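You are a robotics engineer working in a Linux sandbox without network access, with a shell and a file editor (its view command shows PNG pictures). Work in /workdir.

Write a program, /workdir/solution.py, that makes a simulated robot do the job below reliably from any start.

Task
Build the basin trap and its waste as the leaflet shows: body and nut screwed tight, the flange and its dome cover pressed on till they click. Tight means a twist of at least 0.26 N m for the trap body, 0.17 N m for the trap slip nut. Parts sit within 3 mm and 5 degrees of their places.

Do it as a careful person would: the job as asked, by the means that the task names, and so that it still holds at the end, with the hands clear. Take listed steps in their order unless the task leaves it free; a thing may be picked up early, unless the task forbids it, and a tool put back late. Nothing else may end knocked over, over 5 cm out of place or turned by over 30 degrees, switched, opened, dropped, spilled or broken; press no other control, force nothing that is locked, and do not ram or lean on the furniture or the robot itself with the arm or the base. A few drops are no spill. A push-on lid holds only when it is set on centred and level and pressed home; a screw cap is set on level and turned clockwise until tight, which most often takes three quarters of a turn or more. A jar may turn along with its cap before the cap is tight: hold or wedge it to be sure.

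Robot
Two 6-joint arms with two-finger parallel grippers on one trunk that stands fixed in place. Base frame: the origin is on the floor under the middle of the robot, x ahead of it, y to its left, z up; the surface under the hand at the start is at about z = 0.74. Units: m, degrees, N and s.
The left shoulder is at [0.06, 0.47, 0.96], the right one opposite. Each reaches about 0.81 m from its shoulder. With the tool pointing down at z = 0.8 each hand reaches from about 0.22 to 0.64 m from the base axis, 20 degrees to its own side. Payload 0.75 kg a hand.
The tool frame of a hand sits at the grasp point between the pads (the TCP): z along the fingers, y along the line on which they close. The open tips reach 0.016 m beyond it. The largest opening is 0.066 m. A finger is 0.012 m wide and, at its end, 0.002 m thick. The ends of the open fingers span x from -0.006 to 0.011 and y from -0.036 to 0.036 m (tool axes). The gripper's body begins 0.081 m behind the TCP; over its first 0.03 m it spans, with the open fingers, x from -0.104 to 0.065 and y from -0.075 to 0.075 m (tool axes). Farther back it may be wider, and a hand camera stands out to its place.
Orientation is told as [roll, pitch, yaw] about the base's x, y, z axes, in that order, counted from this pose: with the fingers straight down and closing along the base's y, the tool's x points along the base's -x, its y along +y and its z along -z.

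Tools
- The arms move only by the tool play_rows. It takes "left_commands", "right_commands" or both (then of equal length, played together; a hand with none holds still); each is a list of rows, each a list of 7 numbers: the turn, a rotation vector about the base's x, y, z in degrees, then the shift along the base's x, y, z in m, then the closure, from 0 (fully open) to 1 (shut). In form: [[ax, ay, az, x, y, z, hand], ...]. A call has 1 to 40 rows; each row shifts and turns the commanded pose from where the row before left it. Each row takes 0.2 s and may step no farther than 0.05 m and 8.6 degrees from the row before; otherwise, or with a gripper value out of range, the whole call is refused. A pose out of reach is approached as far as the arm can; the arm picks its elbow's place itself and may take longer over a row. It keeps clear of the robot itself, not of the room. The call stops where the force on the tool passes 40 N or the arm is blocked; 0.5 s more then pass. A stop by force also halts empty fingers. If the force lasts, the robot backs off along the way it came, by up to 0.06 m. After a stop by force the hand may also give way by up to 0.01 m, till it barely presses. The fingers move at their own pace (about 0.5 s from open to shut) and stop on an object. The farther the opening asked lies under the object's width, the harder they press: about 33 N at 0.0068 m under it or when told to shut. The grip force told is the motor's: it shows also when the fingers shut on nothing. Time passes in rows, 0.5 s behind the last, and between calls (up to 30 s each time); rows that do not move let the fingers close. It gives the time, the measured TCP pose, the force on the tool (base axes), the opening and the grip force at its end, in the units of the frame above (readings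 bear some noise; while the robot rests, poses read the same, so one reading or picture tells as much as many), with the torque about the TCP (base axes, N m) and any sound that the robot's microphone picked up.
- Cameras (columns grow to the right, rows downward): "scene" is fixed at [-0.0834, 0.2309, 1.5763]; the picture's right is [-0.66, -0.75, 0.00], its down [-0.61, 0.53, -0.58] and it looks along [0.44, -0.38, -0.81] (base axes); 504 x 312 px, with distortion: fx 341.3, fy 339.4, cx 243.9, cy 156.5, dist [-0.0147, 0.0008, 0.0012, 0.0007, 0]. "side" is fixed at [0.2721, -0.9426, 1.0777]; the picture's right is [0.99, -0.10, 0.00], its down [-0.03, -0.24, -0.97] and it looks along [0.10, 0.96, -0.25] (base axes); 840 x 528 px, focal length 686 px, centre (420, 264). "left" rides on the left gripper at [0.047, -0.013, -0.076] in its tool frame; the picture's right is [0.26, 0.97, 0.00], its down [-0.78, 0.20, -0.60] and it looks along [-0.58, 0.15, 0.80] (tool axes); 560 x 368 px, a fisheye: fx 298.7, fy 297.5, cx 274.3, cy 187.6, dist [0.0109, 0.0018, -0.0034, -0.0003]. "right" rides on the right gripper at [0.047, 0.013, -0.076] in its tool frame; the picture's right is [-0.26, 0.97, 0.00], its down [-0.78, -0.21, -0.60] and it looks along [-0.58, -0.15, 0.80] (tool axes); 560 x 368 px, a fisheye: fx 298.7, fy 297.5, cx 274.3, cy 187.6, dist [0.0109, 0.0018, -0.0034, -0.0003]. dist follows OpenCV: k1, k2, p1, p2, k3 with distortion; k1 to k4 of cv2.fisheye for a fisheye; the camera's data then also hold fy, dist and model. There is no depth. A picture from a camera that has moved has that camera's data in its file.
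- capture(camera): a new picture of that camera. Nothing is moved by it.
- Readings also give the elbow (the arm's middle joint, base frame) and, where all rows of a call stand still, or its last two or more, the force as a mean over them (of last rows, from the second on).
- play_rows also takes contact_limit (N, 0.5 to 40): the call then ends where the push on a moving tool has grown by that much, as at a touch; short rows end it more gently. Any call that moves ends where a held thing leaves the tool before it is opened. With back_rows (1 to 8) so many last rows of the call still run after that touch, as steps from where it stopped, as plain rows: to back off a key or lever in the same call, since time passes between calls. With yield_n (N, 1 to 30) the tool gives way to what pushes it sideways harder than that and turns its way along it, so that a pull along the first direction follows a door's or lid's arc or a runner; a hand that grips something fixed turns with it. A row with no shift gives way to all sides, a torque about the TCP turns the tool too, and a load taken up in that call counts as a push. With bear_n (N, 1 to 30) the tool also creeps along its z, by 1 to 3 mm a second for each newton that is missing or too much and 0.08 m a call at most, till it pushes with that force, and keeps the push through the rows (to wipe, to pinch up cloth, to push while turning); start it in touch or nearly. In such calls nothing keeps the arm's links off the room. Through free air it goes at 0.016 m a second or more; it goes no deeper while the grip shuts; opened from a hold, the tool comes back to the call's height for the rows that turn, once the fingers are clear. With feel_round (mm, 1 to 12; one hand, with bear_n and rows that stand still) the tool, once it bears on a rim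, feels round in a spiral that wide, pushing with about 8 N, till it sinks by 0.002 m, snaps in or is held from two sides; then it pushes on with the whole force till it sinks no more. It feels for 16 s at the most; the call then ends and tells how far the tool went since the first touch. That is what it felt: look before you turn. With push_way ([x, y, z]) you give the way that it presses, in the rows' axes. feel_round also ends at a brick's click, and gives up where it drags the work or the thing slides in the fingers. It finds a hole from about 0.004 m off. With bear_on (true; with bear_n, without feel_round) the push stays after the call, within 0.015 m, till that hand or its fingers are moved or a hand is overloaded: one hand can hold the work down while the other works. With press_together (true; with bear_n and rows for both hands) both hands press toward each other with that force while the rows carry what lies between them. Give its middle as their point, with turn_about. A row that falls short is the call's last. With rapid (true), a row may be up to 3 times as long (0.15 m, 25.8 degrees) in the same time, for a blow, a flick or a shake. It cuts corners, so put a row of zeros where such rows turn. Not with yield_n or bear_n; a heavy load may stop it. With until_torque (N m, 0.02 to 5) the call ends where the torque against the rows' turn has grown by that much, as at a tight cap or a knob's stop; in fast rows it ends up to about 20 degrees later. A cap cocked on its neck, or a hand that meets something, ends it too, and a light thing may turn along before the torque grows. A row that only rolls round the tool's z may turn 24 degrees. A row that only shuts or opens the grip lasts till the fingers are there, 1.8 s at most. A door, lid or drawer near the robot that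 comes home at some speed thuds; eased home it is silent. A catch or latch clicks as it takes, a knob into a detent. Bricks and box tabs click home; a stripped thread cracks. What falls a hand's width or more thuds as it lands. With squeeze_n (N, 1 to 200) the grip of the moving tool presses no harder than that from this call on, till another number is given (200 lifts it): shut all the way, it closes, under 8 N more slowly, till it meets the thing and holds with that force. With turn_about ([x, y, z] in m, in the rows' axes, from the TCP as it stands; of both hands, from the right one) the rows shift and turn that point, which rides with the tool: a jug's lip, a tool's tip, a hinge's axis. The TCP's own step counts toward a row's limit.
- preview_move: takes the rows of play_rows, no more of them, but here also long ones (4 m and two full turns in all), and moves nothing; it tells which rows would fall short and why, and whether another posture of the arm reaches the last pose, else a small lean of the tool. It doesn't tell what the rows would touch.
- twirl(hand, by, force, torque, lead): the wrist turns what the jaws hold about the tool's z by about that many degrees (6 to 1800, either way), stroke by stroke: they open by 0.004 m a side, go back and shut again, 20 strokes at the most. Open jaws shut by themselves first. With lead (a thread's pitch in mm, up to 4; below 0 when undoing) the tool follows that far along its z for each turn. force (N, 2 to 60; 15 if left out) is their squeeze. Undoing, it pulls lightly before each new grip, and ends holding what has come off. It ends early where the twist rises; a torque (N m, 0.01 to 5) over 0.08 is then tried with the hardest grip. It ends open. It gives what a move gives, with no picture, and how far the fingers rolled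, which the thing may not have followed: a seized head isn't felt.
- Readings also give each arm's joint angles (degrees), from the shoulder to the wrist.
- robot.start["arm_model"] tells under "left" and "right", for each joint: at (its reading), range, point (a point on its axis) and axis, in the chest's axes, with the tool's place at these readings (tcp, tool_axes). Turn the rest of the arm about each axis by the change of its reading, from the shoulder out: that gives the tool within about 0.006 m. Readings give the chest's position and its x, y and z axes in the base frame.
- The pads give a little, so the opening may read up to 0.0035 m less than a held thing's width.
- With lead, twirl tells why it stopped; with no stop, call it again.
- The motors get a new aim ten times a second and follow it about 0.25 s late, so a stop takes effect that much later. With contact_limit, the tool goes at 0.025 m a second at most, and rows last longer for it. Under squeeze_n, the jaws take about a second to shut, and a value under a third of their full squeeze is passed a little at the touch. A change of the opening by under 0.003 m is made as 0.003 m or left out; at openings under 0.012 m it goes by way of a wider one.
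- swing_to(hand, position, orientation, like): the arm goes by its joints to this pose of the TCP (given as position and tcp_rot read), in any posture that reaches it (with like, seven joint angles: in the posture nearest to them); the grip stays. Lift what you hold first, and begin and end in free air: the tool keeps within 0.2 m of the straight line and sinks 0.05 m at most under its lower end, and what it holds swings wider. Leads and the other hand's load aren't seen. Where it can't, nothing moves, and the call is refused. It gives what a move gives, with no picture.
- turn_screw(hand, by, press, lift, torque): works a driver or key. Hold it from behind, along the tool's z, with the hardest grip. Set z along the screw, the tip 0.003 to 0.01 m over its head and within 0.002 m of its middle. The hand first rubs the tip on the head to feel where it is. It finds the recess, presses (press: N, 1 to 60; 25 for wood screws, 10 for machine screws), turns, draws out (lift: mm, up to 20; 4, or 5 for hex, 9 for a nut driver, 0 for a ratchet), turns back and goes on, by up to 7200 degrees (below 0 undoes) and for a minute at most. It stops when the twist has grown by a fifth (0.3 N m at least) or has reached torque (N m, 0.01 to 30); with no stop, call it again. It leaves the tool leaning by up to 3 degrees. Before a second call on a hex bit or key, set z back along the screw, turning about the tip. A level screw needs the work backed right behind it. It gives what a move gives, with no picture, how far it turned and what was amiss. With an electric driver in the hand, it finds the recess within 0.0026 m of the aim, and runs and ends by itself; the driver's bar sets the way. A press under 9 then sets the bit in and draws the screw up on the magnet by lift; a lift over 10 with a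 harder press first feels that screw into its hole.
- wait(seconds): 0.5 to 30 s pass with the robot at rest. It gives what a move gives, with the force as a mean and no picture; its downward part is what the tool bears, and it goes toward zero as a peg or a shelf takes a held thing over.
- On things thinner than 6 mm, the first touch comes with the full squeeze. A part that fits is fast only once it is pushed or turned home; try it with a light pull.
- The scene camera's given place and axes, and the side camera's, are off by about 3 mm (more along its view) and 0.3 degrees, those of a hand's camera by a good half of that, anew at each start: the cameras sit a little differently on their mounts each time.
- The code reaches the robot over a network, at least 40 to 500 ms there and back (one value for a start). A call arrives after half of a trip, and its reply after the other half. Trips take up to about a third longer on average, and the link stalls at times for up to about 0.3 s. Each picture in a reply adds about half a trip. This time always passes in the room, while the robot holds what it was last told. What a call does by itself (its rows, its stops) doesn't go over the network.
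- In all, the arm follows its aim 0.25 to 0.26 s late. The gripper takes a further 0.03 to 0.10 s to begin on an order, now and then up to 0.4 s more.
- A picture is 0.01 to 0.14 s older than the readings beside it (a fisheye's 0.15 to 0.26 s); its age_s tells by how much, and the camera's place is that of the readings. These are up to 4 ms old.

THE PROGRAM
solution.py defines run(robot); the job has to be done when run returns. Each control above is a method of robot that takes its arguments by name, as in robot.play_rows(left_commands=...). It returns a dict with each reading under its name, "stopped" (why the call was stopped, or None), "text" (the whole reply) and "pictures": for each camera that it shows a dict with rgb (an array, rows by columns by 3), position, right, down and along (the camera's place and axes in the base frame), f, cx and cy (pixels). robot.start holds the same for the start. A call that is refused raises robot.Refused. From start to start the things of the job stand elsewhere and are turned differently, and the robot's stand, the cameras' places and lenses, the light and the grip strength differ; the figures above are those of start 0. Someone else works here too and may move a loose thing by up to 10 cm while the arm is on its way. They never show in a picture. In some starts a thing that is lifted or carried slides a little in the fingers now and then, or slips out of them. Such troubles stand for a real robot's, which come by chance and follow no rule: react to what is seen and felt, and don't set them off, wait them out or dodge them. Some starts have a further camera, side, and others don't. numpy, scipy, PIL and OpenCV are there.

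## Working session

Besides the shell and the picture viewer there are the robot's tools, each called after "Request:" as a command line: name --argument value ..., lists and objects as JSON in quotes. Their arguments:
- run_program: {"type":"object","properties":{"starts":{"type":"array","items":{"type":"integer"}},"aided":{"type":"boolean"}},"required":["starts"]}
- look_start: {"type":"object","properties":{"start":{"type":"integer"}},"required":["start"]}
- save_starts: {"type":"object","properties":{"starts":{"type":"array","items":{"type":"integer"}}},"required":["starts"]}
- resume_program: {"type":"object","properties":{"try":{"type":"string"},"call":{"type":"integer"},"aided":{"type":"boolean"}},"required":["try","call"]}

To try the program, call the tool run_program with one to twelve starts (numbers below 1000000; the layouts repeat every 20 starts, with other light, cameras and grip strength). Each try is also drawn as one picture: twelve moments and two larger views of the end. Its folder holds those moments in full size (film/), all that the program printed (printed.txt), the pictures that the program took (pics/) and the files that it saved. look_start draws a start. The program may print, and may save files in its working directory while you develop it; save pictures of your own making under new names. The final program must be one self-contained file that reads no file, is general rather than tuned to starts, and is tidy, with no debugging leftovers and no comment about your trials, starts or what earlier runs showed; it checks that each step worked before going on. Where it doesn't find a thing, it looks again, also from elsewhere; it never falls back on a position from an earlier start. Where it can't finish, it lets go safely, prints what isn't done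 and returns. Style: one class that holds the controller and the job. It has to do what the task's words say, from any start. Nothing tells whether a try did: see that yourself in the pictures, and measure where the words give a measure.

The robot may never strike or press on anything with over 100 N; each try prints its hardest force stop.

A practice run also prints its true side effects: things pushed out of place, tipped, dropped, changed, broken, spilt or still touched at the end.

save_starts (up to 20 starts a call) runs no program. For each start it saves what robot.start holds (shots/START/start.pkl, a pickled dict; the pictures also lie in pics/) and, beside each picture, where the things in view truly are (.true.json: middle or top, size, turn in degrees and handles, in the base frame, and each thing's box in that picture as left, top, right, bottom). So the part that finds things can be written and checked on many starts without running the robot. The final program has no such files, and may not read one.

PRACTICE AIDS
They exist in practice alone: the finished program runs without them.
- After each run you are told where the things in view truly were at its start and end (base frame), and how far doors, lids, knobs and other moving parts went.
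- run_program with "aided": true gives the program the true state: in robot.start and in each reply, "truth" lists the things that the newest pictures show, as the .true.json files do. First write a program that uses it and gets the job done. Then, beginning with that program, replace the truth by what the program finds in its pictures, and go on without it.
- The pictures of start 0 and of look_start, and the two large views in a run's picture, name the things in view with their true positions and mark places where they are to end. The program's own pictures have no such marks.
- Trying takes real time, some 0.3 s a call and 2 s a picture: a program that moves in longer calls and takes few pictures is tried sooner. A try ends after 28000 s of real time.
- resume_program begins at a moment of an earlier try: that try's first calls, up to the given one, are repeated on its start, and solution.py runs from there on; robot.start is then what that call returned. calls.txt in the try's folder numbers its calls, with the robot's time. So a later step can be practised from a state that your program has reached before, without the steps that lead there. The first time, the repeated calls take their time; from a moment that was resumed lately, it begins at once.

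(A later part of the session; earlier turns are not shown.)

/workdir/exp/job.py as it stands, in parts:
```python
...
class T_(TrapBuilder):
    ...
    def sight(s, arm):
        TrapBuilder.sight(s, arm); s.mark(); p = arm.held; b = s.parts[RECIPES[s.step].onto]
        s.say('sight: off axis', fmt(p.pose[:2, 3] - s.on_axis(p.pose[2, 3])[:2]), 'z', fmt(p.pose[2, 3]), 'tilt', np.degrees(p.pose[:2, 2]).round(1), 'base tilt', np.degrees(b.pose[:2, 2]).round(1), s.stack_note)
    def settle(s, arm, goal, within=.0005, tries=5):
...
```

```bash
cd /workdir && for s in 42 54 60; do echo == $s; awk '/=== STEP flange/{p=1} p' runs/036_start$s/printed.txt | grep -E "STEP|sight|lowered|inspect|SETB|SOUND|refit" | cut -c1-190 | sed -E 's/stack moved //; s/\| true mid/T/; s/sight: off axis/s/' | head -40; done
```

```text
== 42
[952 2079s] === STEP flange
[957 2101s] refit flange at [-33.6, -351.5, -8.0] tilt 0.0 moved [1.6, 0.7, -0.0] (0.159, True)  T [-34.0, -352.0, 15.0] tilt 0 z [-8.0, 38.0]
[960 2106s] refit flange at [-34.7, -352.1, -8.1] tilt 0.0 moved [-1.1, -0.6, -0.1] (0.165, True)  T [-34.0, -352.0, 15.0] tilt 0 z [-8.0, 38.0]
[974 2132s] s [-0.1, 3.5] z 184.6 tilt [ 0.3 -0.7] base tilt [-0.3 -0.5] [-0.2, -0.3] agree 0.20
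[978 2136s] s [1.3, -1.8] z 176.5 tilt [-0.7  1.3] base tilt [-0.1  0.1] [-0.0, 0.4] agree 0.23
[989 2157s]   lowered: left [-0.2, -0.2, 0.2] in 5 push 3.0 F [-2.6, -0.2, 1.1]
[991 2157s] s [0.9, -0.8] z 157.6 tilt [-0.5  0.8] base tilt [-0.9  0.4] [-0.1, -0.3] agree 0.24
[998 2165s] inspect flange at [-83.0, -0.4, 156.6] tilt 0.6 (0.215, True) [0.5, 0.4] agree 0.19  T [-84.0, -0.0, 179.0] tilt 0 z [156.0, 202.0]
   [1014] SOUND ['heard: snap']
[1014 2207s]   lowered: left [-0.9, 0.5, 5.9] in 7 push 18.0 F [2.7, -4.3, 18.4]
[1020 2219s] inspect flange at [-83.6, -0.2, 155.4] tilt 0.8 (0.15, True) [-0.3, -0.0] agree 0.14  T [-83.0, -0.0, 178.0] tilt 0 z [155.0, 201.0]
[1020 2219s] === STEP basket
[1025 2240s] refit basket at [123.7, 111.5, 0.1] tilt 0.0 moved [-0.9, 0.7, 0.0] (0.186, True)  T [124.0, 111.0, 19.0] tilt 0 z [0.0, 38.0]
[1028 2245s] refit basket at [123.4, 111.9, 0.1] tilt 0.0 moved [-0.3, 0.4, 0.0] (0.18, True)  T [124.0, 111.0, 19.0] tilt 0 z [0.0, 38.0]
[1042 2269s] s [-1.4, -3.8] z 217.7 tilt [-1.  0.] base tilt [-0.5  0.5] [0.6, 1.0] agree 0.15
[1046 2274s] s [0.1, -1.4] z 207.3 tilt [-0.3  0.3] base tilt [-0.4  0.6] [-0.4, -0.3] agree 0.16
[1064 2306s]   lowered: left [0.9, -0.5, 0.6] in 6 push 0.0 F [0.0, -0.3, -0.4]
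[1066 2306s] s [0.4, -2.1] z 184.0 tilt [ 8.  11.6] base tilt [ 0.1 -0.1] [0.2, -1.2] agree 0.17
[1070 2311s] s [-2.7, -3.6] z 206.3 tilt [-0.1  2.1] base tilt [ 0.3 -0.2] [-0.4, 1.8] agree 0.17
[1090 2347s]   lowered: left [-0.9, -0.7, 9.7] in 6 push 9.0 F [-2.0, 6.7, 2.8]
[1092 2347s] s [-0.6, -0.7] z 192.2 tilt [-0.6 -0.4] base tilt [0.7 0.1] [0.5, -0.5] agree 0.16
[1094 2350s] SETBACK the left hand cannot go straight on ['work', 'work', 'carry_on', 'build_in', 'build_in', 'let_go', 'go']
[1126 2434s] === STEP basket
[1129 2447s] inspect basket at [-83.2, 2.9, 185.7] tilt 1.5 (0.129, True) [0.4, 0.7] agree 0.17  T [-83.0, 1.0, 196.0] tilt 0 z [177.0, 216.0]
[1154 2498s]   lowered: left [0.5, 0.7, 1.6] in 8 push 15.0 F [3.2, -3.3, 16.7]
[1160 2508s] inspect basket at [-83.4, 0.8, 182.6] tilt 0.9 (0.142, True) [-0.5, 0.4] agree 0.21  T [-83.0, 1.0, 196.0] tilt 0 z [177.0, 216.0]
[1184 2565s]   lowered: left [-0.1, 0.1, 1.9] in 7 push 15.0 F [2.5, -5.8, 17.3]
[1190 2575s] inspect basket at [-82.7, 2.2, 178.2] tilt 0.5 (0.154, True) [0.3, -0.7] agree 0.18  T [-83.0, 1.0, 196.0] tilt 0 z [177.0, 216.0]
[1190 2575s] === STEP dome
[1195 2593s] refit dome at [18.6, -245.5, -0.0] tilt 0.0 moved [-0.4, 0.0, -0.1] (0.135, True)  T [18.0, -246.0, 7.0] tilt 0 z [0.0, 15.0]
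[1198 2598s] refit dome at [18.7, -245.5, 0.1] tilt 0.0 moved [0.2, 0.0, 0.1] (0.155, True)  T [18.0, -246.0, 7.0] tilt 0 z [0.0, 15.0]
[1212 2624s] s [-5.4, 1.1] z 233.6 tilt [0.3 0.6] base tilt [ 1.8 -2.2] [0.7, -0.2] agree 0.17
[1216 2628s] s [0.5, 0.9] z 221.9 tilt [-0.2 -0.1] base tilt [ 1.7 -2.2] [0.3, 0.0] agree 0.16
[1227 2647s]   lowered: left [-0.5, -0.9, 0.5] in 3 push 6.0 F [0.7, 0.6, 6.6]
[1229 2647s] s [-0.8, -1.1] z 209.2 tilt [-0.3 -0.6] base tilt [ 1.7 -2.2] [0.4, 0.2] agree 0.15
[1235 2653s] inspect dome at [-82.0, 0.1, 209.6] tilt 0.6 (0.206, True) [-0.4, -0.1] agree 0.15  T [-82.0, -0.0, 215.0] tilt 0 z [208.0, 223.0]
   [1250] SOUND ['heard: snap']
[1250 2693s]   lowered: left [0.5, 0.5, 5.5] in 4 push 9.0 F [-0.1, 0.1, 11.1]
[1256 2705s] inspect dome at [-82.2, 0.5, 208.3] tilt 0.1 (0.192, True) [0.3, 0.1] agree 0.14  T [-82.0, 1.0, 214.0] tilt 0 z [207.0, 222.0]
== 54
[984 2263s] === STEP flange
[989 2284s] refit flange at [62.0, -298.7, -8.0] tilt 0.0 moved [1.2, 0.3, -0.1] (0.155, True)  T [61.0, -298.0, 15.0] tilt 0 z [-8.0, 38.0]
[992 2290s] refit flange at [61.1, -298.0, -8.0] tilt 0.0 moved [-0.9, 0.7, 0.0] (0.177, True)  T [61.0, -298.0, 15.0] tilt 0 z [-8.0, 38.0]
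[1006 2318s] s [-2.5, -0.4] z 185.3 tilt [-0.   0.1] base tilt [ 0.7 -0.1] [0.3, -0.3] agree 0.17
[1010 2323s] s [2.0, -0.2] z 176.8 tilt [-0.4 -0.5] base tilt [0.7 0.2] [-0.1, 0.3] agree 0.16
[1025 2353s]   lowered: left [1.4, 0.1, 0.0] in 3 push 0.0 F [0.8, 0.5, 2.1]
[1027 2353s] s [2.0, -1.0] z 158.7 tilt [1.1 0. ] base tilt [-1.1  0.4] [0.3, -0.0] agree 0.14
[1031 2358s] s [-0.5, 3.4] z 175.7 tilt [-1.4 -0.8] base tilt [ 0.5 -0.1] [-0.4, -0.2] agree 0.15
[1040 2377s]   lowered: left [0.5, 0.5, 0.5] in 3 push 0.0 F [2.0, 3.1, 0.9]
[1042 2377s] s [5.0, -0.6] z 156.6 tilt [-1.3  0.4] base tilt [-1.   0.7] [-0.1, 0.2] agree 0.13
[1046 2383s] s [-2.6, 2.2] z 180.7 tilt [ 0.1 -0.7] base tilt [ 0.6 -0. ] [0.2, 0.2] agree 0.13
[1059 2409s]   lowered: left [0.9, 0.2, 0.2] in 3 push 0.0 F [-0.4, -1.4, -2.6]
[1061 2409s] s [4.2, 0.5] z 157.4 tilt [-0.6 -0.4] base tilt [-0.7 -0.4] [0.2, -0.2] agree 0.13
[1065 2415s] s [-2.1, 1.5] z 178.7 tilt [-0.4 -0.4] base tilt [ 1.1 -0.4] [-0.0, -0.0] agree 0.12
[1077 2439s]   lowered: left [0.8, -0.0, -0.3] in 2 push 0.0 F [4.8, 4.5, 4.7]
[1079 2439s] s [4.4, -0.5] z 157.1 tilt [-0.2 -0. ] base tilt [-0.4  0.2] [0.1, -0.0] agree 0.12
[1083 2444s] s [-1.9, 1.2] z 173.6 tilt [-1.4  0.1] base tilt [ 0.4 -0.1] [-0.1, 0.3] agree 0.11
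[1098 2474s]   lowered: left [-0.6, 0.6, -2.7] in 4 push 3.0 F [1.3, 2.6, -0.3]
[1100 2474s] s [1.7, -0.8] z 157.9 tilt [-1.  -0.9] base tilt [-0.4  0.8] [0.2, 0.2] agree 0.13
[1107 2484s] inspect flange at [-126.9, -21.1, 158.0] tilt 4.9 (0.108, True) [-0.4, 0.7] agree 0.07  T [-123.0, -21.0, 179.0] tilt 0 z [156.0, 202.0]
   [1131] SOUND ['heard: snap']
[1131 2545s]   lowered: left [0.1, -0.7, 5.1] in 5 push 12.0 F [0.5, 0.9, 13.3]
[1137 2557s] inspect flange at [-125.5, -20.3, 156.7] tilt 3.5 (0.119, True) [0.2, 0.7] agree 0.09  T [-123.0, -21.0, 178.0] tilt 0 z [155.0, 201.0]
[1156 2605s]   lowered: left [-0.1, -0.5, 6.8] in 0 push 0 F [4.1, 4.0, 1.5]
[1162 2616s] inspect flange at [-126.7, -19.3, 160.4] tilt 4.6 (0.087, True) [-0.5, -0.4] agree 0.11  T [-123.0, -21.0, 178.0] tilt 0 z [155.0, 201.0]
[1177 2656s]   lowered: left [-0.0, -0.2, 8.9] in 0 push 0 F [-2.2, -3.7, -2.0]
[1183 2670s] inspect flange at [-125.7, -20.2, 156.5] tilt 3.9 (0.153, True) [0.0, 2.1] agree 0.09  T [-123.0, -21.0, 178.0] tilt 0 z [155.0, 201.0]
[1194 2705s]   lowered: left [0.3, 1.3, 5.6] in 0 push 0 F [-0.7, 0.8, -0.7]
[1197 2710s] SETBACK the flange would not go home ['work', 'work', 'carry_on', 'build_in', 'build_in', 'seat']
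[1230 2816s] === STEP flange
[1230 2816s] SETBACK the flange is not to be seen ['work', 'work', 'carry_on', 'build_in', 'build_in']
[1255 2892s] === STEP flange
[1258 2906s] inspect flange at [-123.4, -18.2, 156.4] tilt 0.9 (0.172, True) [2.2, -0.8] agree 0.12  T [-123.0, -21.0, 178.0] tilt 0 z [155.0, 201.0]
[1258 2906s] === STEP basket
[1262 2920s] refit basket at [68.9, 101.7, -0.0] tilt 0.0 moved [1.3, -0.7, -0.1] (0.15, True)  T [68.0, 102.0, 19.0] tilt 0 z [0.0, 38.0]
[1265 2925s] refit basket at [69.0, 101.9, -0.0] tilt 0.0 moved [0.1, 0.2, -0.0] (0.155, True)  T [68.0, 102.0, 19.0] tilt 0 z [0.0, 38.0]
[1279 2956s] s [-6.3, 0.6] z 215.0 tilt [-0.4  1. ] base tilt [ 0.3 -0.6] [2.9, -0.1] agree 0.12
[1283 2962s] s [-0.3, -1.3] z 206.1 tilt [1.4 0.5] base tilt [ 0.1 -0.7] [-0.1, 0.6] agree 0.12
[1300 2997s]   lowered: left [-0.7, 0.2, -0.7] in 6 push 3.0 F [-2.7, 2.8, -1.1]
[1302 2997s] s [-1.0, 1.1] z 178.7 tilt [ 1.6 -2.9] base tilt [-0.  -1.1] [-0.2, 0.0] agree 0.11
== 60
[630 1287s] === STEP flange
[635 1305s] refit flange at [66.5, -254.3, -0.0] tilt 0.0 moved [1.4, -0.0, -0.2] (0.137, True)  T [64.0, -255.0, 23.0] tilt 0 z [0.0, 46.0]
[638 1311s] refit flange at [65.6, -254.0, 0.2] tilt 0.0 moved [-0.9, 0.3, 0.2] (0.151, True)  T [64.0, -255.0, 23.0] tilt 0 z [0.0, 46.0]
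[652 1336s] s [-0.7, 0.3] z 183.0 tilt [ 0.2 -0.9] base tilt [0.2 0.1] [0.3, -1.1] agree 0.13
[656 1340s] s [1.2, -0.6] z 176.9 tilt [-0.8  0.7] base tilt [ 0.8 -0.1] [-1.0, 0.3] agree 0.13
[673 1371s]   lowered: left [1.3, 1.3, 0.0] in 5 push 3.0 F [2.8, 6.4, 5.9]
[675 1371s] s [3.6, 0.2] z 156.6 tilt [ 0.3 -0.3] base tilt [-1.   0.2] [0.9, 0.5] agree 0.11
[679 1375s] s [-3.3, 3.3] z 176.8 tilt [ 0.9 -0.9] base tilt [ 0.7 -0.6] [-0.3, -0.5] agree 0.10
[690 1396s]   lowered: left [0.4, 1.0, -0.5] in 5 push 3.0 F [2.2, 4.5, 4.6]
[692 1396s] s [3.9, -0.5] z 156.6 tilt [-0.7  0.2] base tilt [-1.   0.2] [0.5, -0.1] agree 0.10
[696 1400s] s [-4.5, 0.5] z 174.6 tilt [0.4 0.3] base tilt [ 1.3 -0.9] [-0.5, 0.4] agree 0.11
[711 1427s]   lowered: left [-0.2, -0.1, -0.2] in 3 push 0.0 F [-0.2, -0.7, -0.5]
[713 1427s] s [3.9, -0.7] z 156.7 tilt [-0.4 -0.3] base tilt [-0.3 -0.3] [0.4, 0.0] agree 0.14
[716 1430s] s [-3.1, -1.6] z 176.5 tilt [ 0.4 -0.1] base tilt [1.  0.9] [0.2, -0.2] agree 0.12
[725 1446s]   lowered: left [0.5, 0.7, -0.1] in 2 push 0.0 F [-0.6, 1.6, 0.5]
[727 1446s] s [3.2, 0.5] z 156.9 tilt [ 0.7 -0.5] base tilt [-0.8  2. ] [-0.3, 0.2] agree 0.13
[731 1451s] s [-0.6, 1.9] z 178.7 tilt [-0.1 -0. ] base tilt [0.  0.2] [0.1, -0.2] agree 0.11
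[736 1461s]   lowered: left [0.4, 0.1, -0.2] in 2 push 0.0 F [3.1, 5.9, 3.2]
[738 1461s] s [3.1, -0.2] z 157.0 tilt [-0.2 -0.5] base tilt [-1.4  0.2] [-0.0, 0.2] agree 0.12
[742 1465s] s [-5.6, 3.8] z 175.9 tilt [ 0.1 -0.3] base tilt [ 1.  -0.6] [0.2, 0.0] agree 0.10
[751 1482s]   lowered: left [0.4, 0.1, -0.2] in 3 push 0.0 F [3.2, 4.9, 0.6]
[753 1482s] s [3.1, -0.5] z 157.2 tilt [-0.  -0.1] base tilt [-0.9 -0.5] [-0.3, -0.2] agree 0.13
[756 1485s] s [-5.0, -2.1] z 176.2 tilt [-0.4  1.6] base tilt [ 1.3 -0.7] [0.3, -0.0] agree 0.11
[766 1504s]   lowered: left [-0.4, -0.4, 0.6] in 5 push 0.0 F [0.8, 3.3, -0.3]
[768 1504s] s [3.9, -0.3] z 156.9 tilt [-0.4 -0.6] base tilt [-0.7 -1.1] [-0.4, 0.2] agree 0.12
[772 1509s] s [-2.2, -1.2] z 175.1 tilt [0.9 0.8] base tilt [ 0.3 -1.2] [0.2, 0.1] agree 0.14
[781 1526s]   lowered: left [0.2, -0.5, 0.0] in 4 push 0.0 F [2.1, 5.2, 0.8]
[783 1526s] s [3.2, -1.0] z 157.1 tilt [-0.2 -1.3] base tilt [-1.5 -0.7] [-0.1, 0.2] agree 0.12
[787 1531s] s [-6.9, 1.1] z 176.3 tilt [0.6 0.1] base tilt [ 1.  -1.5] [0.4, -0.0] agree 0.11
[801 1556s]   lowered: left [-0.1, 1.1, -0.7] in 2 push 0.0 F [1.9, 6.3, 5.2]
[803 1556s] s [-1.0, 4.3] z 155.2 tilt [-1.2 -2.1] base tilt [ 2.7 -3. ] [-0.0, -0.1] agree 0.12
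[807 1561s] s [3.8, -3.8] z 175.9 tilt [1.2 1.6] base tilt [ 0.7 -1.1] [0.1, -0.4] agree 0.10
[827 1597s]   lowered: left [0.0, 0.4, -0.2] in 6 push 3.0 F [-0.9, -3.0, -1.8]
[829 1597s] s [2.9, 0.1] z 157.2 tilt [0.1 0.2] base tilt [-0.7 -0.7] [0.1, 0.6] agree 0.11
[833 1602s] s [-2.4, 5.1] z 178.8 tilt [-0.1 -0.2] base tilt [ 1. -2.] [-0.0, -0.0] agree 0.10
[841 1618s]   lowered: left [-0.2, 0.1, -0.7] in 4 push 3.0 F [-1.8, -2.1, -1.6]
[843 1618s] s [-2.3, 2.5] z 156.6 tilt [-0.7  0.3] base tilt [ 1.6 -3.3] [0.1, -0.1] agree 0.13
[846 1621s] s [0.8, -5.5] z 176.7 tilt [ 0.2 -0.3] base tilt [ 1.1 -1.4] [-0.4, 0.4] agree 0.11
[864 1653s]   lowered: left [0.4, 1.0, 0.4] in 4 push 0.0 F [1.7, 4.5, 0.1]
[866 1653s] s [-2.2, 2.8] z 156.9 tilt [-0.1 -0.5] base tilt [ 1.6 -1.9] [0.4, -0.5] agree 0.11
```

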